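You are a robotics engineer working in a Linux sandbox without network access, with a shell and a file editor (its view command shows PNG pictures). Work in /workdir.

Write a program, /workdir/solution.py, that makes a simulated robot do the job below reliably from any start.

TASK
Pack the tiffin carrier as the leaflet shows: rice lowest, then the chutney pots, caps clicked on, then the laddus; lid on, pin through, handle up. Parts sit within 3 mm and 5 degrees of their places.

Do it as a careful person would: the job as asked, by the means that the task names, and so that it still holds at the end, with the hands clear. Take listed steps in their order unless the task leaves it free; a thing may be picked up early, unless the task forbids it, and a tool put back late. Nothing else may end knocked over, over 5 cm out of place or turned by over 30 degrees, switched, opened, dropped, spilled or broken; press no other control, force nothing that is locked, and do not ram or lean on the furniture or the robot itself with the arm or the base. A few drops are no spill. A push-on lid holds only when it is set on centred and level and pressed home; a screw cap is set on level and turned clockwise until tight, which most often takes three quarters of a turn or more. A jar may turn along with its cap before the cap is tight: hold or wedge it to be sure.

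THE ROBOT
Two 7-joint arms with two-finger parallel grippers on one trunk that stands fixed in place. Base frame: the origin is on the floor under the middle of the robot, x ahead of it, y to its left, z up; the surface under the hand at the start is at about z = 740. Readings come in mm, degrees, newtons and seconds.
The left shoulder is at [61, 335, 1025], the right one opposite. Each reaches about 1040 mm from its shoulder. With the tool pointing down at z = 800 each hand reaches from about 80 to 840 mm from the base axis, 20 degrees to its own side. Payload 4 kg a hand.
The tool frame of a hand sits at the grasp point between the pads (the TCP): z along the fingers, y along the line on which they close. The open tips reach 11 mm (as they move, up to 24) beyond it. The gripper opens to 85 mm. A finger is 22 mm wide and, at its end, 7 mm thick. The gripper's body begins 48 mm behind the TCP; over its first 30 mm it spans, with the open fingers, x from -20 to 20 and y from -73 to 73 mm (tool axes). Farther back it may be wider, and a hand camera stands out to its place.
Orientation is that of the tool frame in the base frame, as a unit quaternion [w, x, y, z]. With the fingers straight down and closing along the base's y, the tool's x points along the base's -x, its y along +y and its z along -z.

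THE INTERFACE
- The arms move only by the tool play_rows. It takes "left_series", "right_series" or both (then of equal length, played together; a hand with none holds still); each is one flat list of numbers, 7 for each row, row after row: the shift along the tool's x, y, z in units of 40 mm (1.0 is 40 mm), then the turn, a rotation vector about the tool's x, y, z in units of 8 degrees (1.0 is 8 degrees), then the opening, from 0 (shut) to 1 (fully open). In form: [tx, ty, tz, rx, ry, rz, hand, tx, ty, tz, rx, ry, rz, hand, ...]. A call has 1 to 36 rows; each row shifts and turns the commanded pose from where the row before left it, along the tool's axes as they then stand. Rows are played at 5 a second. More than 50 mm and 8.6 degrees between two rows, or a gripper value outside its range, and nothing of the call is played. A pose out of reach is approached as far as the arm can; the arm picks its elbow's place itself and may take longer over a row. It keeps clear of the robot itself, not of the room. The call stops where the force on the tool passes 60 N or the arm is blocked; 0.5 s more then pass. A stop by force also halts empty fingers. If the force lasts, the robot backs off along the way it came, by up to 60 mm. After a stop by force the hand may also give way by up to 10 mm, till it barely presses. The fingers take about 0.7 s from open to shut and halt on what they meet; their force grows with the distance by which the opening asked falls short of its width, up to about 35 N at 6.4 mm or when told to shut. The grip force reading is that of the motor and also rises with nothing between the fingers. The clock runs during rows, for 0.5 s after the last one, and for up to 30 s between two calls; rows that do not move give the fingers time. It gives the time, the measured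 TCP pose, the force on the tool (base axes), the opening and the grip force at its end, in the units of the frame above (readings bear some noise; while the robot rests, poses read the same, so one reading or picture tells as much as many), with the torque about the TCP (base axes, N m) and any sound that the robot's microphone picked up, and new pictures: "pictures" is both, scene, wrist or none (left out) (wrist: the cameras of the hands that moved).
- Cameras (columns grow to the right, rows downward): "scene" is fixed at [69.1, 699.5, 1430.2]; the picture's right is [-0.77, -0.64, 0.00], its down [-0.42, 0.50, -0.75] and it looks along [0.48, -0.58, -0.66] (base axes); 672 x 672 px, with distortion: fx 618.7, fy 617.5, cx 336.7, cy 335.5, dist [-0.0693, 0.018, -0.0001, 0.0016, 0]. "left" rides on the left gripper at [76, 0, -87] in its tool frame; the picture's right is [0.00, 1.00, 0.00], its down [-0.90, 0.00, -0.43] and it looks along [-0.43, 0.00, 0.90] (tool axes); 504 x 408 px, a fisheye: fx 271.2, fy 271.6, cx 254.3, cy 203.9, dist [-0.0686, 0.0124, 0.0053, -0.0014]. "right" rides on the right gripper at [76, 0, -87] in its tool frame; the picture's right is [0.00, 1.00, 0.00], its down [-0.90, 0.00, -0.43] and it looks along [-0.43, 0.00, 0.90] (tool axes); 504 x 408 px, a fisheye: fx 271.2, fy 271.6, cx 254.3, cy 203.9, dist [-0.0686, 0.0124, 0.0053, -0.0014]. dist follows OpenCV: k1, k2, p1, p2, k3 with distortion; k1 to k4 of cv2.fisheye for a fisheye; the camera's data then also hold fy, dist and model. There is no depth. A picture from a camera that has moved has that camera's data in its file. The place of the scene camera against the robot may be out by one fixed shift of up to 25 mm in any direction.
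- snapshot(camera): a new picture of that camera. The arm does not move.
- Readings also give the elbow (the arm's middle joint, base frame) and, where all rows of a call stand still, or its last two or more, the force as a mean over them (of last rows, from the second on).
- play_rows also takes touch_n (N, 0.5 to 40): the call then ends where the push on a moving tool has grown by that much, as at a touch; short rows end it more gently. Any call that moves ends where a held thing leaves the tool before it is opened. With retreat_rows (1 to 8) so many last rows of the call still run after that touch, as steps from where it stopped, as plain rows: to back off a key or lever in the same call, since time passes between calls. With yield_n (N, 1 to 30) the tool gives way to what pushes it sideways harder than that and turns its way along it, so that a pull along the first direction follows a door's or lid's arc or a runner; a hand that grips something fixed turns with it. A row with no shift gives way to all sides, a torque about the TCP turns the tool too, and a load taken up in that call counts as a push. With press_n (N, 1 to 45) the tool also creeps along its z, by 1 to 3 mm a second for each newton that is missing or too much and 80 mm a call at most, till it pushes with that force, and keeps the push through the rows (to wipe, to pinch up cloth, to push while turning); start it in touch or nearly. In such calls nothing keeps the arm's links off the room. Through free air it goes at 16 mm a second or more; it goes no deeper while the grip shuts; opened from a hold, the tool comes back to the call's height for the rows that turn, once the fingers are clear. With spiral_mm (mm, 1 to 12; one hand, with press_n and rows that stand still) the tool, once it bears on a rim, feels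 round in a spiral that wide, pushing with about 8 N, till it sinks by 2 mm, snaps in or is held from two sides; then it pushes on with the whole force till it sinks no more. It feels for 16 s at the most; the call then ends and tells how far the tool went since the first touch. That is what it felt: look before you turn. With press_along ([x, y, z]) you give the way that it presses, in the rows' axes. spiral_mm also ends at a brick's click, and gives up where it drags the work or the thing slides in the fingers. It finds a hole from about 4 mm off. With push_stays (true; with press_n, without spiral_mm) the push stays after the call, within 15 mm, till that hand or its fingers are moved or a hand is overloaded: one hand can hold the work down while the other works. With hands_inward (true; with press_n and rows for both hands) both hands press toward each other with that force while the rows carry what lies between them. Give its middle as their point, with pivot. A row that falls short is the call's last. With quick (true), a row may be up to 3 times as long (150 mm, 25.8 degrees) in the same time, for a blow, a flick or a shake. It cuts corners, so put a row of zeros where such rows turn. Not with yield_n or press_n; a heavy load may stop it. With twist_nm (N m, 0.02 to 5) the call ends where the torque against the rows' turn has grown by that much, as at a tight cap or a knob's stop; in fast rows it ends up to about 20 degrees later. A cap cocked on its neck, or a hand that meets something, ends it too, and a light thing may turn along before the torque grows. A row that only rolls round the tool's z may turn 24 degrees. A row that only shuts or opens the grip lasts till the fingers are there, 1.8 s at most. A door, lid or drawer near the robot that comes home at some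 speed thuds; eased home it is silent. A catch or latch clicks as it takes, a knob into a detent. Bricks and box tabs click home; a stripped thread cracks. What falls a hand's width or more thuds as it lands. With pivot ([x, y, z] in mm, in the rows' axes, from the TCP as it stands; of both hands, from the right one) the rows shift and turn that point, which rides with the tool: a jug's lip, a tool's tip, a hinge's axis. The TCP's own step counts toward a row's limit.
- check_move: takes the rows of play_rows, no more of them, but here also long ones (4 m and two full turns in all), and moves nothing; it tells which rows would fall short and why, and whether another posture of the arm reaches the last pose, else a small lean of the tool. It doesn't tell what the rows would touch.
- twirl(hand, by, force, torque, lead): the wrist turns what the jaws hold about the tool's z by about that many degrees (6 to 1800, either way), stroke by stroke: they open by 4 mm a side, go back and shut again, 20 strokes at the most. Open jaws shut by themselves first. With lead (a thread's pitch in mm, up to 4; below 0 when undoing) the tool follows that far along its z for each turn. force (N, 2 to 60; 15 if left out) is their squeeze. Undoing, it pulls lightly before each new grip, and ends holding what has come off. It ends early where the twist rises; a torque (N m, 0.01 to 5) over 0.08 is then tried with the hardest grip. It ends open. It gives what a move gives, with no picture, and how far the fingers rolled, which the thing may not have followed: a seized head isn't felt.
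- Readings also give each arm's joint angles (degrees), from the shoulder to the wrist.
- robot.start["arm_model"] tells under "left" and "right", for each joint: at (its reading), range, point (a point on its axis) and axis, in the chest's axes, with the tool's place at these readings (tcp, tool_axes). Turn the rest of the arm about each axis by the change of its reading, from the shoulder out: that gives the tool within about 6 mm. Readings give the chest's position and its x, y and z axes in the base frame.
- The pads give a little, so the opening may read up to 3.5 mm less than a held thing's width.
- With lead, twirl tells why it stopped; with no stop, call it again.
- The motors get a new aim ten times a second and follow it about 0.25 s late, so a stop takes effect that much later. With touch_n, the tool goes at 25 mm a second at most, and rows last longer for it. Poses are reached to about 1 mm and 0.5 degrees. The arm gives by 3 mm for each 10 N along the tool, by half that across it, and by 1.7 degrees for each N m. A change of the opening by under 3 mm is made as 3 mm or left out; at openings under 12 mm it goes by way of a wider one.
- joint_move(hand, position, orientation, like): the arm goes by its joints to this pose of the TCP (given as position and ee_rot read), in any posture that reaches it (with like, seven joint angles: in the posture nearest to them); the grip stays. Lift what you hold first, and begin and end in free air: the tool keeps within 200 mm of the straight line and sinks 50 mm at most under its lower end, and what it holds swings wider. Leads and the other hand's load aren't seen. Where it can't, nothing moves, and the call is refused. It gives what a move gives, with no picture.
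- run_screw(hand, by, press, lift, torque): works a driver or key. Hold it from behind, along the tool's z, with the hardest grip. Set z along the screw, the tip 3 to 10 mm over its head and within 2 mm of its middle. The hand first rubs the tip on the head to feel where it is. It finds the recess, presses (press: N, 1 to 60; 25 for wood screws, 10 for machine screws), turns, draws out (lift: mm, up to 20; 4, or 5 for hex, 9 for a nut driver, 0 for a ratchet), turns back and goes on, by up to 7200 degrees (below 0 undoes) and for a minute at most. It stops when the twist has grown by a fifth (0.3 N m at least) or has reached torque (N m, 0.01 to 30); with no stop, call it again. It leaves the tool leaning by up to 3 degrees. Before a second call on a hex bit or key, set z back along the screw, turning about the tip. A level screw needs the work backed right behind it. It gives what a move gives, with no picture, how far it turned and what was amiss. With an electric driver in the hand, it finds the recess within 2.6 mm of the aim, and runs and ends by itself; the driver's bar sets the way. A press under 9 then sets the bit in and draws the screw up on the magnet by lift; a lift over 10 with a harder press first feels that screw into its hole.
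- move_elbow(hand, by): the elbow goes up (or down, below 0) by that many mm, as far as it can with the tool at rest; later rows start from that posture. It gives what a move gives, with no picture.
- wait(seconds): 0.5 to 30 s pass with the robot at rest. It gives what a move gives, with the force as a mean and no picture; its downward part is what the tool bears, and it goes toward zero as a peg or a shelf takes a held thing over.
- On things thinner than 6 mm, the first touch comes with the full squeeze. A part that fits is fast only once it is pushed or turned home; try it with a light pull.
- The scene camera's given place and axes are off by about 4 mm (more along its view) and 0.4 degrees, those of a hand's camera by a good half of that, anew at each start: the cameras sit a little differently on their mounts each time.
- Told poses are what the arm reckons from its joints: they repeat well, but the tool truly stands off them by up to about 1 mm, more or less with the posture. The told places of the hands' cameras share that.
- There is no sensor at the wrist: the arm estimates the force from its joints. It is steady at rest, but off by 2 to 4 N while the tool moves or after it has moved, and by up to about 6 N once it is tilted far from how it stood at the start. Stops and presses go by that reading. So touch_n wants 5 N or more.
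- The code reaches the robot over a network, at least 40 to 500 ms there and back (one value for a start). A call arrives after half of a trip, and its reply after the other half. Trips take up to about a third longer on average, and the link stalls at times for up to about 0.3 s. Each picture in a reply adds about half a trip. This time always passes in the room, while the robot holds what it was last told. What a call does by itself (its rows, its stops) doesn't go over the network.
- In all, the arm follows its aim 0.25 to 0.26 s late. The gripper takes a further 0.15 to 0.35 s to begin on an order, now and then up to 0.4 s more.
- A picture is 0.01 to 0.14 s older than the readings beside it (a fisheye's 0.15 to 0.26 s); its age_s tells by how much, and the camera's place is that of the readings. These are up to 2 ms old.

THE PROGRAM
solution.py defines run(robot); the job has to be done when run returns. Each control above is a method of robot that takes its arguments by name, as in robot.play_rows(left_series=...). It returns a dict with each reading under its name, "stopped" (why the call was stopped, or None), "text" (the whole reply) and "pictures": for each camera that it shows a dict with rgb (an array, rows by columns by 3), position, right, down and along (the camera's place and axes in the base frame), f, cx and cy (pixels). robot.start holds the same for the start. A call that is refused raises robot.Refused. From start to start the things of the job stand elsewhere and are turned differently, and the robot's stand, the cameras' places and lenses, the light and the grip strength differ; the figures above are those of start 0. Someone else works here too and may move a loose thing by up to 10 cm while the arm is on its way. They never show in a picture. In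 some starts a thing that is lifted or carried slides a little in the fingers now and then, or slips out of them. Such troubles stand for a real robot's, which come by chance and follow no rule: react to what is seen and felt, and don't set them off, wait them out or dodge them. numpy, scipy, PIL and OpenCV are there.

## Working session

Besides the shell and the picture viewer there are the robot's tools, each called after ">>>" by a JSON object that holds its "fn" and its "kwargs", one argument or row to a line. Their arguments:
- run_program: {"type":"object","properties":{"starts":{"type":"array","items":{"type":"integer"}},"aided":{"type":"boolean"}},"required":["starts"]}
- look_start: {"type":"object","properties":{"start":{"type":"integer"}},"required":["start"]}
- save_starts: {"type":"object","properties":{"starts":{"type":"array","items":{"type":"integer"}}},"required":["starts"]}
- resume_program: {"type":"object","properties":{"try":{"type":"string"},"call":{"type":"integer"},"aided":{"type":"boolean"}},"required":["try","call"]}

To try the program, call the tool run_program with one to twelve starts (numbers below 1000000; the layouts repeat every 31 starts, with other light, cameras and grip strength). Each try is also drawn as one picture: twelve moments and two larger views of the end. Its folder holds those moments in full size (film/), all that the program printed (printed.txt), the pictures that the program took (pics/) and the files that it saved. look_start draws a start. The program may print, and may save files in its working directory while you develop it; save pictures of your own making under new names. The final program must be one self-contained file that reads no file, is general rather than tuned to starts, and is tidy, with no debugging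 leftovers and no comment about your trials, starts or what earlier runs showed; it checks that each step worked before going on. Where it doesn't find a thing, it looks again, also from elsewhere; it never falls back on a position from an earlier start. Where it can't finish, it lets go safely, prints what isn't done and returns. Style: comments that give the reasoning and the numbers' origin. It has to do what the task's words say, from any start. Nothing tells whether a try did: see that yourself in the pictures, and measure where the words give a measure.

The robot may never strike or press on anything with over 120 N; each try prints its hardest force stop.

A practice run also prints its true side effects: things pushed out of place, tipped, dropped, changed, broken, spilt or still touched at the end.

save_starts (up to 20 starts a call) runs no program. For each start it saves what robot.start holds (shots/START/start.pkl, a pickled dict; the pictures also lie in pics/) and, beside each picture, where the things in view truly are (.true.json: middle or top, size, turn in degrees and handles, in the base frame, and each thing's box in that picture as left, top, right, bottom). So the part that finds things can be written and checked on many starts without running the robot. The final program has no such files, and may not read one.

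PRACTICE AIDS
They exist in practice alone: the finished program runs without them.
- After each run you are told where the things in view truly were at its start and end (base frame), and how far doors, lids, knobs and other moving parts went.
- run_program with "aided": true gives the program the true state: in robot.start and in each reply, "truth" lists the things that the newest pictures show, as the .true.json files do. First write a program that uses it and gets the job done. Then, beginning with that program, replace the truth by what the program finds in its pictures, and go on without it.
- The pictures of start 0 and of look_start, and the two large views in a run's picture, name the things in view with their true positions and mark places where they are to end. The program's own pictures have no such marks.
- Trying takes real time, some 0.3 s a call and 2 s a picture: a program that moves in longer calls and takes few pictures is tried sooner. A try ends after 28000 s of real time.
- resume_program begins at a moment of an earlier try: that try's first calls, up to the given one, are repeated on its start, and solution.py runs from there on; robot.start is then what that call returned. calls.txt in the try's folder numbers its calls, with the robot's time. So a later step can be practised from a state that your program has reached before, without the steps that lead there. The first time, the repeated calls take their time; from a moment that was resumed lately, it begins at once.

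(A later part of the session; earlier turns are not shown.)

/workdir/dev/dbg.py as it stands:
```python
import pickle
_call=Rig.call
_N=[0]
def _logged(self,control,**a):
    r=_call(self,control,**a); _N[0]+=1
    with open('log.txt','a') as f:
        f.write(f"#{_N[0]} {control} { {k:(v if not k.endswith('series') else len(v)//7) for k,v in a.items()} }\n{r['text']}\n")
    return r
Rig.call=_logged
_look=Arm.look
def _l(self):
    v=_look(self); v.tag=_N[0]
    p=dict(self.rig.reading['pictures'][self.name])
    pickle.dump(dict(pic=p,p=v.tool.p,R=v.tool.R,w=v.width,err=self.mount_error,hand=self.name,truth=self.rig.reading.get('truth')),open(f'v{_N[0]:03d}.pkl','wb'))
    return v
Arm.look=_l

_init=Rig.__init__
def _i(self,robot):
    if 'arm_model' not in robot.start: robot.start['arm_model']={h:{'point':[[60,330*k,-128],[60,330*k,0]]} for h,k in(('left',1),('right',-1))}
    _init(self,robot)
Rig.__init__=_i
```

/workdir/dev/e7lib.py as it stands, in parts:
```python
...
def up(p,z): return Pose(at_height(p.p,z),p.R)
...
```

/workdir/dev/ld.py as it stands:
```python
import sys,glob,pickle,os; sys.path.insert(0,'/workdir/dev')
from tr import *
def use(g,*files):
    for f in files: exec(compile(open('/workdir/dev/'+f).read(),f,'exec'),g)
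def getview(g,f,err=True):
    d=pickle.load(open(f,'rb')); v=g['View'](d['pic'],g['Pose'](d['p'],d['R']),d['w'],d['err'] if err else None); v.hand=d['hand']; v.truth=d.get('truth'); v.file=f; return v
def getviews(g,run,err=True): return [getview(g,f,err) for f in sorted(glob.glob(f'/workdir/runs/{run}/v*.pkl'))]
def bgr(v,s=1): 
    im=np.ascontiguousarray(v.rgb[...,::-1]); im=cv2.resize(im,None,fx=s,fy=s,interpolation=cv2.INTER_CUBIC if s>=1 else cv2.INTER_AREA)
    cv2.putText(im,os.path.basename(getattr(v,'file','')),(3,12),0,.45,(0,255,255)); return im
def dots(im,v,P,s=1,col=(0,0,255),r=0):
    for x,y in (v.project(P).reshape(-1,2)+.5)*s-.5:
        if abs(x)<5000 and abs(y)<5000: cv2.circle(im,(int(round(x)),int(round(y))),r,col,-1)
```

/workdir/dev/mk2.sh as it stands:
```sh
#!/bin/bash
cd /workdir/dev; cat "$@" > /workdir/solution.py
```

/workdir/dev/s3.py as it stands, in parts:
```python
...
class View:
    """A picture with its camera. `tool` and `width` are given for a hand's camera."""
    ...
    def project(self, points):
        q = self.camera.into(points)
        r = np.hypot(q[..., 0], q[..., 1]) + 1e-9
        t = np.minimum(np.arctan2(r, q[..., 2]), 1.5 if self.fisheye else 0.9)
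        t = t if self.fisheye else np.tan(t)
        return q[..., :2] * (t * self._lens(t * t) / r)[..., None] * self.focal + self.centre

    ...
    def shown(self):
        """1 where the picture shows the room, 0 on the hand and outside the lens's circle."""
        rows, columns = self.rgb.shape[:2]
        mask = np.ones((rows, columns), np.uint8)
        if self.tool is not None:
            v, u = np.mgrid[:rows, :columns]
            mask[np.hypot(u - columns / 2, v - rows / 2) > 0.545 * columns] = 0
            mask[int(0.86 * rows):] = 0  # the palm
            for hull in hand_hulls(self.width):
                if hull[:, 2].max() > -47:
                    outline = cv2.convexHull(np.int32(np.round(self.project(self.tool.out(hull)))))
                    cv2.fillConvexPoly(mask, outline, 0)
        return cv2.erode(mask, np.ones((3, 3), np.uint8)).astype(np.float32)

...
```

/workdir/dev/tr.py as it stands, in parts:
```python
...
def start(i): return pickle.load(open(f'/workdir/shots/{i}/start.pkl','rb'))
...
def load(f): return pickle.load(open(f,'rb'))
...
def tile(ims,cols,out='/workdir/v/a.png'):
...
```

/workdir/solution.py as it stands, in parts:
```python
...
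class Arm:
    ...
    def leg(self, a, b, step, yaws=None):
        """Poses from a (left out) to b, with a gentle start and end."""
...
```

```bash
cd /workdir
cp dev/s1.py dev/s1_old.py; cp dev/s2.py dev/s2_old.py; cp dev/s3.py dev/s3_old.py
cat > dev/s1.py <<'E'
"""Packs the tiffin carrier in the leaflet's order.

Lengths are in mm, angles in degrees. "Frame axes" have their origin on the
table under the middle of the carrier's frame, x through the two uprights and
y towards the side on which the handle lies folded.
"""
from functools import cached_property, lru_cache
from itertools import combinations, product

import cv2
import numpy as np
from scipy.optimize import least_squares
from scipy.spatial.transform import Rotation

TABLE = 740.0
X, Y, Z = np.eye(3)


class Trouble(Exception):
    """A step could not be done."""


# ---------------------------------------------------------------- geometry

def unit(v):
    v = np.asarray(v, float)
    return v / (np.linalg.norm(v, axis=-1, keepdims=True) + 1e-12)


def turn(axis, degrees):
    return cv2.Rodrigues(np.radians(degrees) * np.asarray(axis, float))[0]


def turn_vector(matrix):
    return np.degrees(Rotation.from_matrix(matrix).as_rotvec())


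def angle_between(a, b):
    return float(np.degrees(np.arccos(np.clip(np.dot(a, b), -1, 1))))


def heading(v):
    return float(np.degrees(np.arctan2(v[1], v[0])))


def polar(radius, degrees, z=0.0):
    a = np.radians(degrees)
    return np.stack(np.broadcast_arrays(radius * np.cos(a), radius * np.sin(a), z), -1).astype(float)


def wrap(degrees):
    return (degrees + 180.0) % 360.0 - 180.0


def flat(v):
    return np.asarray(v, float) * (1, 1, 0)


def apart(a, b):
    """Distance as seen from above."""
    return float(np.hypot(a[0] - b[0], a[1] - b[1]))


def at_height(p, z):
    return np.array([p[0], p[1], z], float)


class Pose:
    """A place p and axes R (columns)."""

    def __init__(self, p, R=np.eye(3)):
        self.p, self.R = np.array(p, float), np.array(R, float)

    @property
    def yaw(self):
        return heading(self.R[:, 0])

    def out(self, local):
        return np.asarray(local, float) @ self.R.T + self.p

    def into(self, points):
        return (np.asarray(points, float) - self.p) @ self.R

    def __matmul__(self, other):
        return Pose(self.out(other.p), self.R @ other.R)

    def inverse(self):
        return Pose(-self.p @ self.R, self.R.T)

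    def moved(self, shift):
        return Pose(self.p + shift, self.R)

    def lifted_to(self, z):
        return Pose(at_height(self.p, z), self.R)


def standing(p, yaw=0.0):
    return Pose(p, turn(Z, yaw))


DOWN = np.diag([-1.0, 1.0, -1.0])  # the tool pointing down, its camera on the -x side


def pointing_down(yaw, lean=0.0):
    """Tool axes with the camera on the side opposite to `yaw`.

    A positive lean tips the fingers about their closing line towards `yaw`,
    so the pads stay upright and the wrist goes over to the camera's side.
    """
    return turn(Z, yaw) @ turn(Y, -lean) @ DOWN


def yaw_and_tilt(R):
    """Splits tool axes into turn(Z, yaw) @ turn(tilt) @ DOWN, with a level tilt vector."""
    tilt = unit((R[1, 2], -R[0, 2], 0)) * angle_between(R[:, 2], -Z)
    yaw = heading(-(turn(tilt, -1) @ R)[:, 0])
    return yaw, turn(Z, -yaw) @ tilt


# ------------------------------------------------------------ hand's shape

def tip_reach(width):
    """How far the finger tips stand beyond the TCP: 11 mm open, 24 mm shut.

    Each finger swings on a 57 mm link, which is upright at an opening of 10 mm.
    """
    return -32.6 + np.sqrt(57.15 ** 2 - (width / 2 - 5.1) ** 2)


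def tips_at(point, R, width):
    """The tool's pose that has the middle of the finger tips at the point."""
    return Pose(point - R[:, 2] * tip_reach(width), R)


@lru_cache(None)
def hand_blocks(width):
    """The hand as blocks in tool axes, each its middle and three half edges.

    The sizes were measured in pictures of one hand taken by the other.
    """
    w, tip = width / 2, tip_reach(width)
    boxes = [((0, w + 3.5, tip - 18.75), (11, 3.5, 18.75)),  # pad
             ((0, w + 9.5, tip - 21), (8, 2.5, 17)),         # its backing
             ((0, 0, -62), (19, 32, 14)),                    # palm
             ((0, 0, -86), (19, 42, 14)),
             ((-44, 0, -103), (12, 17, 19)),                 # block opposite the camera
             ((83, 0, -99), (18, 16, 17)),                   # camera
             ((56, 0, -153), (20, 46, 13))]                  # housing above it
    blocks = [np.vstack([middle, np.diag(half)]) for middle, half in boxes]
    joint, knuckle = np.array([0, w + 7.6, tip - 43.7]), np.array([0, w + 26, tip - 51])
    crank = np.array([0, np.interp(width, (0, 17, 47, 85), (52.5, 56, 61, 64.5)),
                      np.interp(width, (0, 17, 47, 85), (-61, -65, -74, -86))])
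    for a, b, half in (((0, 12.7, -80), joint, 19.5), (joint, knuckle, 13.5), (knuckle, crank, 13.5)):
        along = unit(b - a)  # the finger's links are 13 mm thick
        blocks.append(np.array([(a + b) / 2, half * X, (b - a) / 2 + 4 * along, 6.5 * np.cross(X, along)]))
    return blocks + [b * (1, -1, 1) for b in blocks if b[0, 1] > 0]


@lru_cache(None)
def hand_balls(width):
    """The hand as rows of x, y, z and a radius: its blocks' surfaces, and the wrist."""
    balls = [(0, 0, -z, 39) for z in range(135, 290, 25)]
    for block in hand_blocks(width):
        steps = [np.linspace(-1, 1, 2 + int(np.linalg.norm(half) / 6)) for half in block[1:]]
        balls += [(*(block[0] + np.dot(s, block[1:])), 0) for s in product(*steps) if np.abs(s).max() == 1]
    return np.array(balls)


def placed(pose, balls):
    return np.column_stack([pose.out(balls[:, :3]), balls[:, 3]])


def clearance(balls, posts):
    """The least gap between balls and upright posts (rows of x, y, top and a radius)."""
    low, high = balls[:, :2].min(0) - 150, balls[:, :2].max(0) + 150
    posts = posts[np.all((posts[:, :2] > low) & (posts[:, :2] < high), 1)]
    balls = balls[balls[:, 2] - balls[:, 3] < posts[:, 2].max(initial=0) + 50]
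    side = np.hypot(balls[:, :1] - posts[:, 0], balls[:, 1:2] - posts[:, 1]) - posts[:, 3]
    over = balls[:, 2:3] - posts[:, 2]
    gaps = np.hypot(np.maximum(side, 0), np.maximum(over, 0)) + np.minimum(np.maximum(side, over), 0)
    return float((gaps - balls[:, 3:]).min(initial=50))


E
cat > dev/s2.py <<'E'
# -------------------------------------------------------------------- arms

UPPER_ARM, FOREARM, WRIST_TO_TCP = 420.8, 314.3, 309.2  # from the arm model's joint points
ROW_MM, ROW_DEGREES, FULL_OPENING = 40.0, 8.0, 85.0     # units of play_rows


class Arm:
    """One arm, moved along straight legs with its elbow up."""

    def __init__(self, rig, name):
        self.rig, self.name = rig, name
        self.side = 1 if name == "left" else -1
        chest = np.array(rig.reading["chest position"], float)
        first, second = rig.reading["arm_model"][name]["point"][:2]
        self.shoulder = chest + at_height(first, second[2])
        self.opening = FULL_OPENING  # as commanded
        self.mount_error = np.zeros(6)
        self.parking = self.station(40 * self.side, 400, 1130, -90 * self.side)

    def read(self, what):
        return self.rig.reading[f"{self.name}_{what}"]

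    @property
    def pose(self):
        w, x, y, z = self.read("ee_rot")
        return Pose(self.read("position"), Rotation.from_quat([x, y, z, w]).as_matrix())

    @property
    def width(self):
        return float(self.read("grip_width"))

    def station(self, bearing, far, z, roll=0.0, lean=0.0):
        """A pose as seen from the shoulder; at a roll of 0 the camera is on the far side."""
        return Pose(at_height(self.shoulder + polar(far, bearing), z), pointing_down(bearing + 180 + roll, lean))

    def posture(self, pose):
        """The elbow-up posture for a pose."""
        to_wrist = pose.p - WRIST_TO_TCP * pose.R[:, 2] - self.shoulder
        far = np.linalg.norm(to_wrist)
        d = min(max(far, 150), UPPER_ARM + FOREARM - 1)
        pitch = np.arccos(to_wrist[2] / far) - np.arccos((UPPER_ARM ** 2 + d * d - FOREARM ** 2) / (2 * UPPER_ARM * d))
        upper = unit(flat(to_wrist)) * np.sin(pitch) + Z * np.cos(pitch)
        fore = unit(to_wrist * d / far - UPPER_ARM * upper)
        return dict(far=far, bearing=heading(to_wrist), pitch=np.degrees(pitch), fore=fore,
                    elbow=angle_between(upper, fore), wrist=angle_between(fore, pose.R[:, 2]),
                    roll=-heading(fore @ pose.R))

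    def reach(self, pose):
        """Margin, roughly in degrees, to a straight elbow and to the end of joint 6."""
        q = self.posture(pose)
        return min((722 - q["far"]) / 2, 110 - q["wrist"])

    def ease(self, pose):
        """Margin to all limits of the arm; a pose can be used from 0 up."""
        q = self.posture(pose)
        return min(self.reach(pose), (q["far"] - 300) / 2, q["wrist"] - 18,
                   156 - abs(q["roll"]), 100 - abs(q["bearing"]))

    def drawn_in(self, pose):
        """The pose, drawn towards the shoulder as far as the arm's reach asks."""
        inward = unit(flat(self.shoulder - pose.p))
        for _ in range(12):
            margin = self.reach(pose)
            if margin > -0.2:
                break
            pose = pose.moved(inward * (0.5 - 2.2 * margin))
        return pose

    def balls(self, pose, width):
        """Hand, wrist joint and forearm at a pose, for `clearance`."""
        wrist = pose.p - WRIST_TO_TCP * pose.R[:, 2]
        forearm = wrist - np.outer((0, 50, 100, 150), self.posture(pose)["fore"])
        return np.vstack([placed(pose, hand_balls(round(width))), np.column_stack([forearm, np.full(4, 55)])])

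    def wound(self, pose):
        """The pose's yaw and tilt, the yaw counted so that joint 7 needn't cross its stop.

        The stop lies where the camera points back along the forearm.
        """
        q, (yaw, tilt) = self.posture(pose), yaw_and_tilt(pose.R)
        near = q["bearing"] + 180 - q["roll"]
        return np.array([near + wrap(yaw - near), *tilt])

    def legs(self, stops, step):
        """Poses through the stops, one for a row, with a gentle start and end of each leg.

        The tilt turns along with the yaw, which keeps a load level.
        """
        poses = []
        for a, b in zip(stops, stops[1:]):
            first, change = self.wound(a), self.wound(b) - self.wound(a)
            if abs(wrap(change[0])) < 10:
                change[0] = wrap(change[0])
            count = int(np.ceil(max(np.linalg.norm(b.p - a.p) / step, np.linalg.norm(change) / 7.5, 1e-6)))
            for share in np.cumsum([0.5] + [1.0] * (count - 1) + [0.5]) / count:
                yaw, *tilt = first + share * change
                poses.append(Pose(a.p + share * (b.p - a.p), turn(Z, yaw) @ turn(tilt, 1) @ DOWN))
        return poses

    def route(self, start, goal, cruise):
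        """Up to the cruising height, across and down, all within the arm's reach."""
        high = [self.drawn_in(p.lifted_to(max(cruise, p.p[2]))) for p in (start, goal)]
        stops = [start, start.lifted_to(high[0].p[2]), goal.lifted_to(high[1].p[2]), goal]
        stops = [b for a, b in zip([None] + stops, stops) if a is None or b is goal or np.any(a.p != b.p)]
        return [self.drawn_in(p) for p in self.legs(stops, 38)[:-1]] + [goal]

    def play(self, poses, opening=None, still=0, **options):
        """Plays the poses, one a row. Returns whether that ended at a touch.

        Rows are counted from the measured pose, which takes out the arm's sag.
        """
        if opening is not None:
            self.opening = float(np.clip(opening, 0, FULL_OPENING))
        poses = list(poses)
        poses += [poses[-1] if poses else self.pose] * still
        while poses:
            here, series = self.pose, []
            while poses and len(series) < 36 * 7:
                step = here.inverse() @ poses[0]
                row = np.concatenate([step.p / ROW_MM, turn_vector(step.R) / ROW_DEGREES])
                length = max(np.linalg.norm(row[:3]) / 1.2, np.linalg.norm(row[3:]) / 1.05)
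                if length > 1:  # more than a row may take
                    row /= np.ceil(length)
                    here = here @ Pose(row[:3] * ROW_MM, turn(row[3:], ROW_DEGREES))
                else:
                    here = poses.pop(0)
                series += [*map(float, row), self.opening / FULL_OPENING]
            reply = self.rig.call("play_rows", **{f"{self.name}_series": series}, **options)
            if reply["stopped"] and "touch_n" in options and "as was asked" in reply["stopped"]:
                return True
            if reply["stopped"] or "out of reach" in reply["text"]:
                raise Trouble(f"the {self.name} arm was stopped: {reply['stopped'] or 'out of reach'}")
        return False

    def move(self, *stops, step=40.0, **options):
        return self.play(self.legs([self.pose, *stops], step), **options)

    def travel(self, goal, cruise, **options):
        """Ends with two still rows, as a picture is up to 0.26 s older than its readings."""
        self.play(self.route(self.pose, goal, cruise), still=2, **options)

    def grip(self, opening):
        self.play([], opening, still=3)
        return self.width

    def unwind(self):
        """Rises from any posture and goes by the joints into the elbow-up one."""
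        here = self.pose
        near = at_height(self.shoulder + 380 * unit(flat(here.p - self.shoulder)), 1130)
        self.move(here.lifted_to(max(here.p[2], 1060)), Pose(near, here.R))
        q = self.posture(self.parking)
        like = [-self.side * q["bearing"], q["pitch"], 0, q["elbow"], 0, q["wrist"], self.side * q["roll"]]
        x, y, z, w = Rotation.from_matrix(self.parking.R).as_quat()
        self.rig.call("joint_move", hand=self.name, position=[float(v) for v in self.parking.p],
                      orientation=[float(v) for v in (w, x, y, z)], like=[float(v) for v in like])

    def look(self):
        picture = self.rig.call("snapshot", camera=self.name)["pictures"][self.name]
        return View(picture, self.pose, self.width, self.mount_error)


class Rig:
    """The robot and its latest readings."""

    def __init__(self, robot):
        self.robot, self.reading = robot, dict(robot.start)
        self.left, self.right = Arm(self, "left"), Arm(self, "right")
        self.arms = (self.right, self.left)

    def call(self, control, **arguments):
        try:
            reply = getattr(self.robot, control)(**arguments)
        except self.robot.Refused as refusal:
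            raise Trouble(f"{control} was refused: {refusal}") from None
        self.reading.update(reply)
        return reply


E
python - <<'E'
s=open('dev/s3.py').read()
old=s[s.index("            for hull in hand_hulls"):s.index("        return cv2.erode(mask")]
new='''            corners = np.array(list(product((-1, 1), repeat=3)))
            for block in hand_blocks(round(self.width)):
                points = block[0] + corners @ block[1:]
                if points[:, 2].max() > -47:
                    outline = cv2.convexHull(np.int32(np.round(self.project(self.tool.out(points)))))
                    cv2.fillConvexPoly(mask, outline, 0)
'''
open('dev/s3.py','w').write(s.replace(old,new))
E
cat > dev/e14.py <<'E'
def run(robot):
    rig=Rig(robot); T=robot.start['truth']
    for a in rig.arms: a.unwind()
    for a,bs in ((rig.left,(15,-25)),(rig.right,(-65,-25,15))):
        k=0
        for b in bs:
            for r in (380,560)[::(1,-1)[k%2]]:
                a.travel(a.station(b,r,1040,0,-20),1040); a.look()
            k+=1
        b=-10 if a.side>0 else -10
        for roll in (100,-100): a.travel(a.station(b,500,1040,roll,0),1040); a.look()
        T=rig.reading['truth']+T
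        fr=[t['centre'] for t in T if t['name']=='tiffin frame'][0]
        c=max((a.station(b,520,880) for b in (range(-40,30,5) if a.side<0 else range(-25,25,5))),key=lambda p:min(apart(p.p,fr),300)-abs(heading(p.p-a.shoulder)+10))
        b=heading(c.p-a.shoulder)
        for roll in (-90,90): a.travel(a.station(b,520,850,roll,0),1000); a.look()
        a.travel(a.parking,1040)
E
dev/mk2.sh s1.py s2.py s3.py dbg.py e14.py
```

```text
(no output)
```

>>> {"fn": "run_program", "kwargs": {
  "starts": [2,10,13,17,22,11],
  "aided": true
}}

```text
start 2: the program ran to its end; ended at 119 s after 44 calls; force stops 0; side effects: none; picture: runs/020_start2/film.png
truly, at the start (base frame, mm): tiffin frame middle [600.0, -42.0, 843.0], turned -93.0 degrees; rice tier middle [452.0, 154.0, 767.0], turned 19.0 degrees; tiffin tier middle [636.0, 127.0, 767.0], turned -94.0 degrees; tiffin tier middle [641.0, 325.0, 767.0], turned -85.0 degrees; chutney pot middle [446.0, -320.0, 755.0], turned 159.0 degrees; chutney pot middle [464.0, -100.0, 755.0], turned -61.0 degrees; chutney pot middle [765.0, -339.0, 755.0], turned -122.0 degrees; laddu middle [511.0, -242.0, 759.0], turned 55.0 degrees; laddu middle [723.0, -107.0, 759.0], turned 5.0 degrees; laddu middle [550.0, -442.0, 759.0], turned 45.0 degrees; laddu middle [493.0, -508.0, 759.0], turned -96.0 degrees; tiffin lid middle [457.0, 351.0, 755.0], turned -72.0 degrees; locking pin middle [794.0, -95.0, 746.0], turned 82.0 degrees; blue pot cap middle [846.0, -43.0, 745.0], turned 117.0 degrees; blue pot cap middle [609.0, -267.0, 745.0], turned 4.0 degrees; blue pot cap middle [446.0, -432.0, 745.0], turned 179.0 degrees
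truly, at the end (base frame, mm): tiffin frame middle [600.0, -42.0, 843.0], turned -93.0 degrees; rice tier middle [452.0, 154.0, 767.0], turned 19.0 degrees; tiffin tier middle [636.0, 127.0, 767.0], turned -94.0 degrees; tiffin tier middle [641.0, 325.0, 767.0], turned -85.0 degrees; chutney pot middle [446.0, -320.0, 755.0], turned 159.0 degrees; chutney pot middle [464.0, -100.0, 755.0], turned -61.0 degrees; chutney pot middle [765.0, -339.0, 755.0], turned -122.0 degrees; laddu middle [511.0, -242.0, 759.0], turned 55.0 degrees; laddu middle [550.0, -442.0, 759.0], turned 45.0 degrees; laddu middle [493.0, -508.0, 759.0], turned -96.0 degrees; tiffin lid middle [457.0, 351.0, 755.0], turned -72.0 degrees; locking pin middle [794.0, -95.0, 746.0], turned 82.0 degrees; blue pot cap middle [609.0, -267.0, 745.0], turned 4.0 degrees; blue pot cap middle [446.0, -432.0, 745.0], turned 179.0 degrees

start 10: the program ran to its end; ended at 126 s after 44 calls; force stops 0; side effects: none; picture: runs/020_start10/film.png
truly, at the start (base frame, mm): tiffin frame middle [489.0, -414.0, 843.0], turned -134.0 degrees; rice tier middle [560.0, -253.0, 767.0], turned -138.0 degrees; tiffin tier middle [717.0, -372.0, 767.0], turned -133.0 degrees; tiffin tier middle [849.0, -227.0, 767.0], turned -130.0 degrees; chutney pot middle [380.0, -650.0, 755.0], turned -13.0 degrees; chutney pot middle [292.0, -418.0, 755.0], turned -48.0 degrees; chutney pot middle [460.0, -597.0, 755.0], turned -34.0 degrees; laddu middle [630.0, -497.0, 759.0], turned 35.0 degrees; laddu middle [376.0, -358.0, 759.0], turned 167.0 degrees; laddu middle [279.0, -600.0, 759.0], turned -54.0 degrees; laddu middle [208.0, -534.0, 759.0], turned 101.0 degrees; tiffin lid middle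 [702.0, -129.0, 755.0], turned -131.0 degrees; locking pin middle [552.0, -804.0, 750.0], turned 129.0 degrees; blue pot cap middle [393.0, -521.0, 745.0], turned 132.0 degrees; blue pot cap middle [280.0, -789.0, 745.0], turned -145.0 degrees; blue pot cap middle [191.0, -663.0, 745.0], turned 16.0 degrees
truly, at the end (base frame, mm): tiffin frame middle [489.0, -414.0, 843.0], turned -134.0 degrees; rice tier middle [560.0, -253.0, 767.0], turned -138.0 degrees; tiffin tier middle [717.0, -372.0, 767.0], turned -133.0 degrees; tiffin tier middle [849.0, -227.0, 767.0], turned -130.0 degrees; chutney pot middle [380.0, -650.0, 755.0], turned -13.0 degrees; chutney pot middle [292.0, -418.0, 755.0], turned -48.0 degrees; chutney pot middle [460.0, -597.0, 755.0], turned -34.0 degrees; laddu middle [630.0, -497.0, 759.0], turned 35.0 degrees; laddu middle [376.0, -358.0, 759.0], turned 167.0 degrees; laddu middle [279.0, -600.0, 759.0], turned -54.0 degrees; laddu middle [208.0, -534.0, 759.0], turned 101.0 degrees; tiffin lid middle [702.0, -129.0, 755.0], turned -131.0 degrees; locking pin middle [552.0, -804.0, 750.0], turned 129.0 degrees; blue pot cap middle [393.0, -521.0, 745.0], turned 132.0 degrees; blue pot cap middle [280.0, -789.0, 745.0], turned -145.0 degrees; blue pot cap middle [191.0, -663.0, 745.0], turned 16.0 degrees

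start 13: the program ran to its end; ended at 118 s after 44 calls; force stops 0; side effects: none; picture: runs/020_start13/film.png
truly, at the start (base frame, mm): tiffin frame middle [568.0, -50.0, 843.0], turned -90.0 degrees; rice tier middle [441.0, 138.0, 767.0], turned 41.0 degrees; tiffin tier middle [633.0, 146.0, 767.0], turned -86.0 degrees; tiffin tier middle [649.0, 322.0, 767.0], turned -84.0 degrees; chutney pot middle [555.0, -266.0, 755.0], turned 95.0 degrees; chutney pot middle [456.0, -443.0, 755.0], turned 40.0 degrees; chutney pot middle [451.0, -205.0, 755.0], turned -137.0 degrees; laddu middle [579.0, -175.0, 759.0], turned 115.0 degrees; laddu middle [682.0, -141.0, 759.0], turned 143.0 degrees; laddu middle [723.0, -70.0, 759.0], turned -177.0 degrees; laddu middle [472.0, -305.0, 759.0], turned 56.0 degrees; tiffin lid middle [454.0, 402.0, 755.0], turned 36.0 degrees; locking pin middle [887.0, -222.0, 754.0], turned 143.0 degrees; blue pot cap middle [834.0, -210.0, 745.0], turned 150.0 degrees; blue pot cap middle [785.0, -429.0, 745.0], turned 115.0 degrees; blue pot cap middle [596.0, -401.0, 745.0], turned -143.0 degrees
truly, at the end (base frame, mm): tiffin frame middle [568.0, -50.0, 843.0], turned -90.0 degrees; rice tier middle [441.0, 138.0, 767.0], turned 41.0 degrees; tiffin tier middle [633.0, 146.0, 767.0], turned -86.0 degrees; tiffin tier middle [649.0, 322.0, 767.0], turned -84.0 degrees; chutney pot middle [555.0, -266.0, 755.0], turned 95.0 degrees; chutney pot middle [456.0, -443.0, 755.0], turned 40.0 degrees; chutney pot middle [451.0, -205.0, 755.0], turned -137.0 degrees; laddu middle [579.0, -175.0, 759.0], turned 115.0 degrees; laddu middle [682.0, -141.0, 759.0], turned 143.0 degrees; laddu middle [472.0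, -305.0, 759.0], turned 56.0 degrees; tiffin lid middle [454.0, 402.0, 755.0], turned 36.0 degrees; locking pin middle [887.0, -222.0, 754.0], turned 143.0 degrees; blue pot cap middle [834.0, -210.0, 745.0], turned 150.0 degrees; blue pot cap middle [785.0, -429.0, 745.0], turned 115.0 degrees; blue pot cap middle [596.0, -401.0, 745.0], turned -143.0 degrees

start 17: the program ran to its end; ended at 104 s after 44 calls; force stops 0; side effects: none; picture: runs/020_start17/film.png
truly, at the start (base frame, mm): tiffin frame middle [482.0, 83.0, 843.0], turned -17.0 degrees; rice tier middle [459.0, 300.0, 767.0], turned -111.0 degrees; tiffin tier middle [717.0, 97.0, 767.0], turned -168.0 degrees; tiffin tier middle [656.0, 384.0, 767.0], turned 114.0 degrees; chutney pot middle [523.0, -50.0, 755.0], turned -90.0 degrees; chutney pot middle [485.0, -346.0, 755.0], turned 149.0 degrees; chutney pot middle [477.0, -161.0, 755.0], turned 49.0 degrees; laddu middle [658.0, 236.0, 759.0], turned 46.0 degrees; laddu middle [581.0, -110.0, 759.0], turned -167.0 degrees; laddu middle [583.0, -342.0, 759.0], turned 39.0 degrees; laddu middle [590.0, -224.0, 759.0], turned 80.0 degrees; tiffin lid middle [461.0, 526.0, 755.0], turned 19.0 degrees; locking pin middle [809.0, -94.0, 746.0], turned 128.0 degrees; blue pot cap middle [439.0, -73.0, 745.0], turned -16.0 degrees; blue pot cap middle [674.0, -364.0, 745.0], turned 173.0 degrees; blue pot cap middle [437.0, -257.0, 745.0], turned 92.0 degrees
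truly, at the end (base frame, mm): tiffin frame middle [482.0, 83.0, 843.0], turned -17.0 degrees; rice tier middle [459.0, 300.0, 767.0], turned -111.0 degrees; tiffin tier middle [717.0, 97.0, 767.0], turned -168.0 degrees; tiffin tier middle [656.0, 384.0, 767.0], turned 114.0 degrees; chutney pot middle [485.0, -346.0, 755.0], turned 149.0 degrees; chutney pot middle [477.0, -161.0, 755.0], turned 49.0 degrees; laddu middle [658.0, 236.0, 759.0], turned 46.0 degrees; laddu middle [583.0, -342.0, 759.0], turned 39.0 degrees; laddu middle [590.0, -224.0, 759.0], turned 80.0 degrees; tiffin lid middle [461.0, 526.0, 755.0], turned 19.0 degrees; locking pin middle [809.0, -94.0, 746.0], turned 128.0 degrees; blue pot cap middle [439.0, -73.0, 745.0], turned -16.0 degrees; blue pot cap middle [674.0, -364.0, 745.0], turned 173.0 degrees; blue pot cap middle [437.0, -257.0, 745.0], turned 92.0 degrees

start 22: the program ran to its end; ended at 111 s after 44 calls; force stops 0; side effects: none; picture: runs/020_start22/film.png
truly, at the start (base frame, mm): tiffin frame middle [559.0, -74.0, 843.0], turned 176.0 degrees; rice tier middle [477.0, 135.0, 767.0], turned -74.0 degrees; tiffin tier middle [657.0, 145.0, 767.0], turned -96.0 degrees; tiffin tier middle [652.0, 329.0, 767.0], turned -83.0 degrees; chutney pot middle [424.0, -48.0, 755.0], turned -117.0 degrees; chutney pot middle [461.0, -562.0, 755.0], turned 169.0 degrees; chutney pot middle [514.0, -402.0, 755.0], turned -105.0 degrees; laddu middle [592.0, -242.0, 759.0], turned -90.0 degrees; laddu middle [740.0, -59.0, 759.0], turned -100.0 degrees; laddu middle [737.0, -131.0, 759.0], turned 105.0 degrees; laddu middle [660.0, -530.0, 759.0], turned 22.0 degrees; tiffin lid middle [474.0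, 344.0, 755.0], turned -89.0 degrees; locking pin middle [789.0, -448.0, 757.0], turned -175.0 degrees; blue pot cap middle [487.0, -202.0, 745.0], turned 127.0 degrees; blue pot cap middle [543.0, -566.0, 745.0], turned 63.0 degrees; blue pot cap middle [768.0, -432.0, 746.0], turned -101.0 degrees
truly, at the end (base frame, mm): tiffin frame middle [559.0, -74.0, 843.0], turned 176.0 degrees; rice tier middle [477.0, 135.0, 767.0], turned -74.0 degrees; tiffin tier middle [657.0, 145.0, 767.0], turned -96.0 degrees; tiffin tier middle [687.0, 420.0, 768.0], turned -85.0 degrees; chutney pot middle [424.0, -48.0, 755.0], turned -117.0 degrees; chutney pot middle [461.0, -562.0, 755.0], turned 169.0 degrees; chutney pot middle [514.0, -402.0, 755.0], turned -105.0 degrees; laddu middle [592.0, -242.0, 759.0], turned -90.0 degrees; laddu middle [740.0, -59.0, 759.0], turned -100.0 degrees; laddu middle [737.0, -131.0, 759.0], turned 105.0 degrees; laddu middle [660.0, -530.0, 759.0], turned 22.0 degrees; tiffin lid middle [474.0, 344.0, 755.0], turned -89.0 degrees; locking pin middle [789.0, -448.0, 757.0], turned -175.0 degrees; blue pot cap middle [487.0, -202.0, 745.0], turned 127.0 degrees; blue pot cap middle [543.0, -566.0, 745.0], turned 63.0 degrees; blue pot cap middle [768.0, -432.0, 746.0], turned -101.0 degrees

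start 11: the program ran to its end; ended at 107 s after 44 calls; force stops 0; side effects: none; picture: runs/020_start11/film.png
truly, at the start (base frame, mm): tiffin frame middle [586.0, 74.0, 843.0], turned 121.0 degrees; rice tier middle [457.0, 286.0, 767.0], turned -91.0 degrees; tiffin tier middle [628.0, 297.0, 767.0], turned -91.0 degrees; tiffin tier middle [705.0, 488.0, 767.0], turned -72.0 degrees; chutney pot middle [533.0, -271.0, 755.0], turned 173.0 degrees; chutney pot middle [420.0, 28.0, 755.0], turned -75.0 degrees; chutney pot middle [478.0, -186.0, 755.0], turned 61.0 degrees; laddu middle [770.0, 178.0, 759.0], turned -27.0 degrees; laddu middle [652.0, -277.0, 759.0], turned 73.0 degrees; laddu middle [586.0, -108.0, 759.0], turned -43.0 degrees; laddu middle [572.0, -424.0, 759.0], turned -50.0 degrees; tiffin lid middle [505.0, 495.0, 755.0], turned -99.0 degrees; locking pin middle [735.0, -15.0, 746.0], turned -87.0 degrees; blue pot cap middle [489.0, -91.0, 745.0], turned -81.0 degrees; blue pot cap middle [447.0, -292.0, 745.0], turned 173.0 degrees; blue pot cap middle [488.0, -414.0, 745.0], turned 65.0 degrees
truly, at the end (base frame, mm): tiffin frame middle [586.0, 74.0, 843.0], turned 121.0 degrees; rice tier middle [457.0, 286.0, 767.0], turned -91.0 degrees; tiffin tier middle [628.0, 297.0, 767.0], turned -91.0 degrees; tiffin tier middle [705.0, 488.0, 767.0], turned -72.0 degrees; chutney pot middle [533.0, -271.0, 755.0], turned 173.0 degrees; chutney pot middle [478.0, -186.0, 755.0], turned 61.0 degrees; laddu middle [770.0, 178.0, 759.0], turned -27.0 degrees; laddu middle [652.0, -277.0, 759.0], turned 73.0 degrees; laddu middle [586.0, -108.0, 759.0], turned -43.0 degrees; laddu middle [572.0, -424.0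, 759.0], turned -50.0 degrees; tiffin lid middle [505.0, 495.0, 755.0], turned -99.0 degrees; locking pin middle [735.0, -15.0, 746.0], turned -87.0 degrees; blue pot cap middle [489.0, -91.0, 745.0], turned -81.0 degrees; blue pot cap middle [447.0, -292.0, 745.0], turned 173.0 degrees; blue pot cap middle [488.0, -414.0, 745.0], turned 65.0 degrees
```

```bash
cd /workdir
python - <<'E'
import sys; sys.path.insert(0,'dev')
from ld import *
use(globals(),'s1.py','s3.py')
V=getviews(globals(),'020_start2')[:4]+getviews(globals(),'020_start2')[8:16]+[getviews(globals(),'020_start10')[k] for k in (0,1,2,3,8,9,11,13)]
tile([bgr(v,.62) for v in V],5)
E
```

```text
(no output)
```

View /workdir/v/a.png

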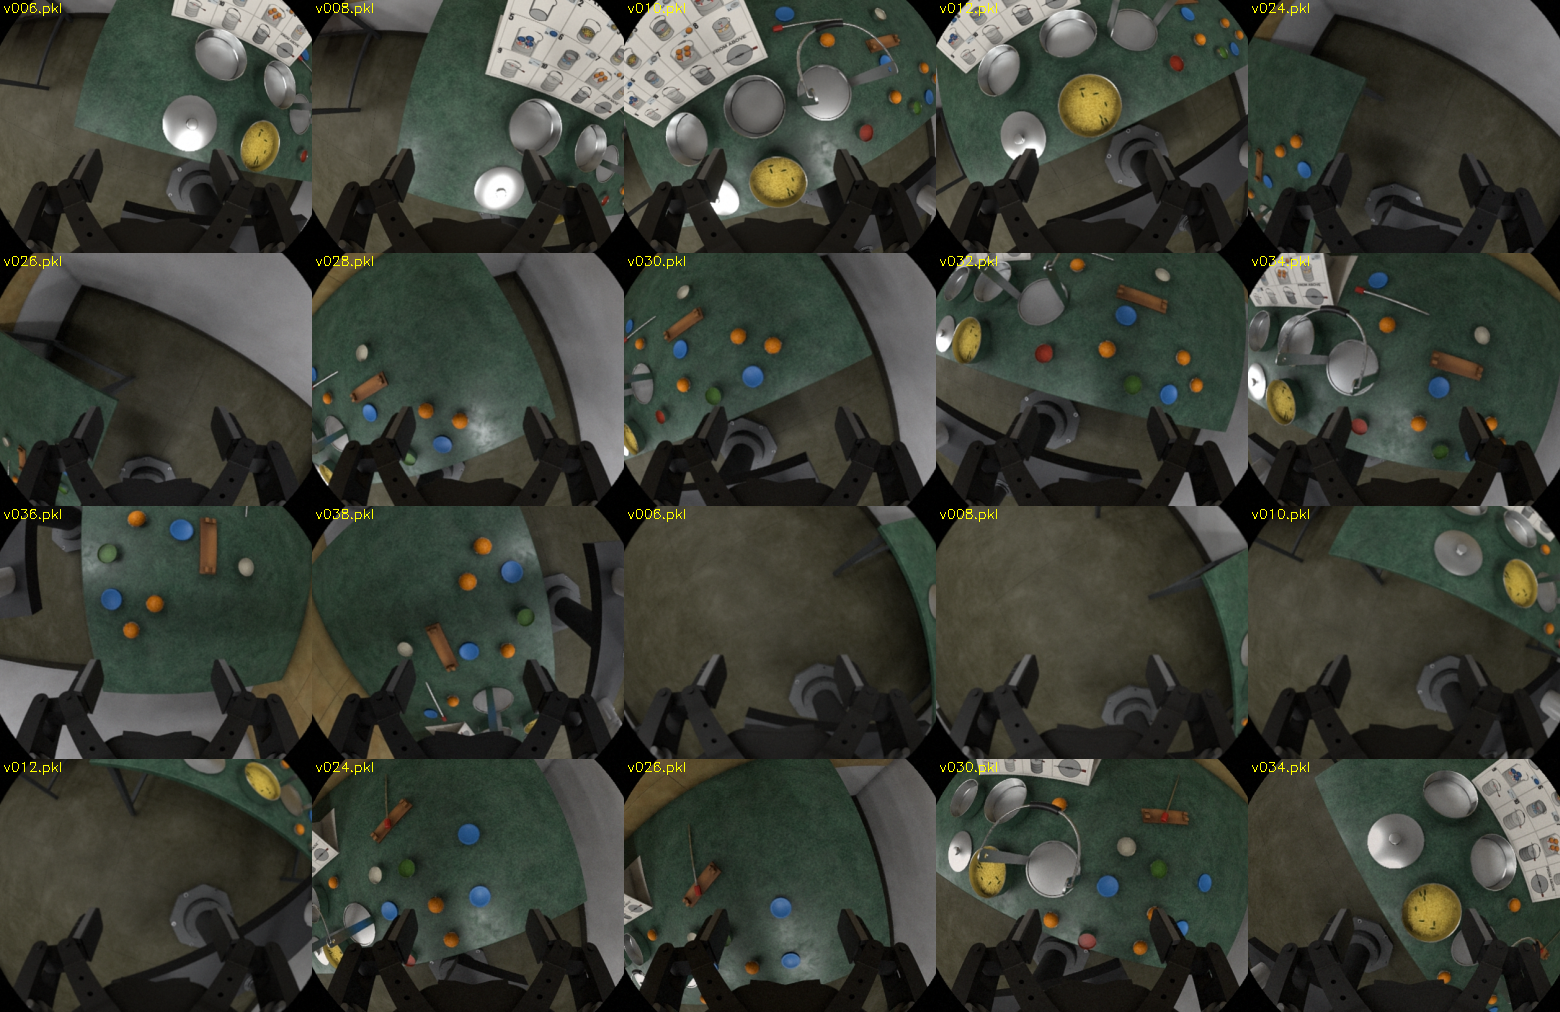

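```bash
cd /workdir; python - <<'E'
import sys; sys.path.insert(0,'dev')
from ld import *
use(globals(),'s1.py','s3.py')
np.set_printoptions(precision=2,suppress=True,linewidth=170)
for r in (2,10,13,17):
    V=getviews(globals(),f'020_start{r}')
    for h in ('left','right'):
        W=[v for v in V if v.hand==h]
        A=np.vstack([np.c_[v.tool.R,np.eye(3)] for v in W]); b=np.concatenate([v.told.p-v.tool.p for v in W])
        x=np.linalg.lstsq(A,b,rcond=None)[0]; res=A@x-b
        M=[(v.tool.inverse()@v.told) for v in W]; rv=np.array([turn_vector(M[0].R.T@m.R) for m in M])
        print(r,h,'mount',x[:3],'base off',x[3:],'res',res.std().round(2),'rot sd',rv.std(0),'raw sd',np.std([m.p for m in M],0))
print(V[0].tool.p, V[0].told.p, pickle.load(open(V[0].file,'rb'))['pic'].keys(), pickle.load(open(V[0].file,'rb'))['pic']['right'])
E
grep -m3 -E "ee_rot|position" runs/020_start2/log.txt
```

```text
2 left mount [ 75.63   0.13 -86.61] base off [-0.76 -0.82  0.6 ] res 0.19 rot sd [0.05 0.05 0.04] raw sd [0.69 0.75 0.18]
2 right mount [ 75.61  -0.   -86.74] base off [0.27 0.59 0.84] res 0.17 rot sd [0.05 0.03 0.05] raw sd [0.55 0.32 0.17]
10 left mount [ 75.85  -0.04 -87.76] base off [-0.38  0.92 -0.7 ] res 0.14 rot sd [0.04 0.07 0.05] raw sd [0.71 0.64 0.19]
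10 right mount [ 75.51  -0.01 -86.29] base off [ 0.14 -0.37  1.25] res 0.17 rot sd [0.07 0.05 0.04] raw sd [0.4  0.32 0.21]
13 left mount [ 75.74  -0.05 -87.7 ] base off [-1.07 -0.75 -0.36] res 0.14 rot sd [0.01 0.06 0.05] raw sd [0.87 0.86 0.1 ]
13 right mount [ 75.79   0.01 -87.58] base off [0.57 0.37 0.07] res 0.14 rot sd [0.03 0.04 0.07] raw sd [0.4  0.45 0.23]
17 left mount [ 75.66  -0.1  -86.55] base off [1.17 0.29 0.57] res 0.21 rot sd [0.06 0.05 0.04] raw sd [0.71 0.93 0.27]
17 right mount [ 75.67  -0.09 -87.05] base off [-0.51 -0.22  0.43] res 0.14 rot sd [0.05 0.05 0.05] raw sd [0.3  0.42 0.12]
[ 426.9  428.4 1039. ] [ 468.   438.8 1146.9] dict_keys(['position', 'right', 'down', 'along', 'f', 'cx', 'cy', 'fy', 'dist', 'model', 'age_s', 'rgb']) [ 0.26 -0.97 -0.  ]
left_position: [446.3, 112.0, 1093.8]
left_ee_rot: [0.0, 0.0, 1.0, 0.0]
right_position: [435.2, -392.4, 1129.7]
```

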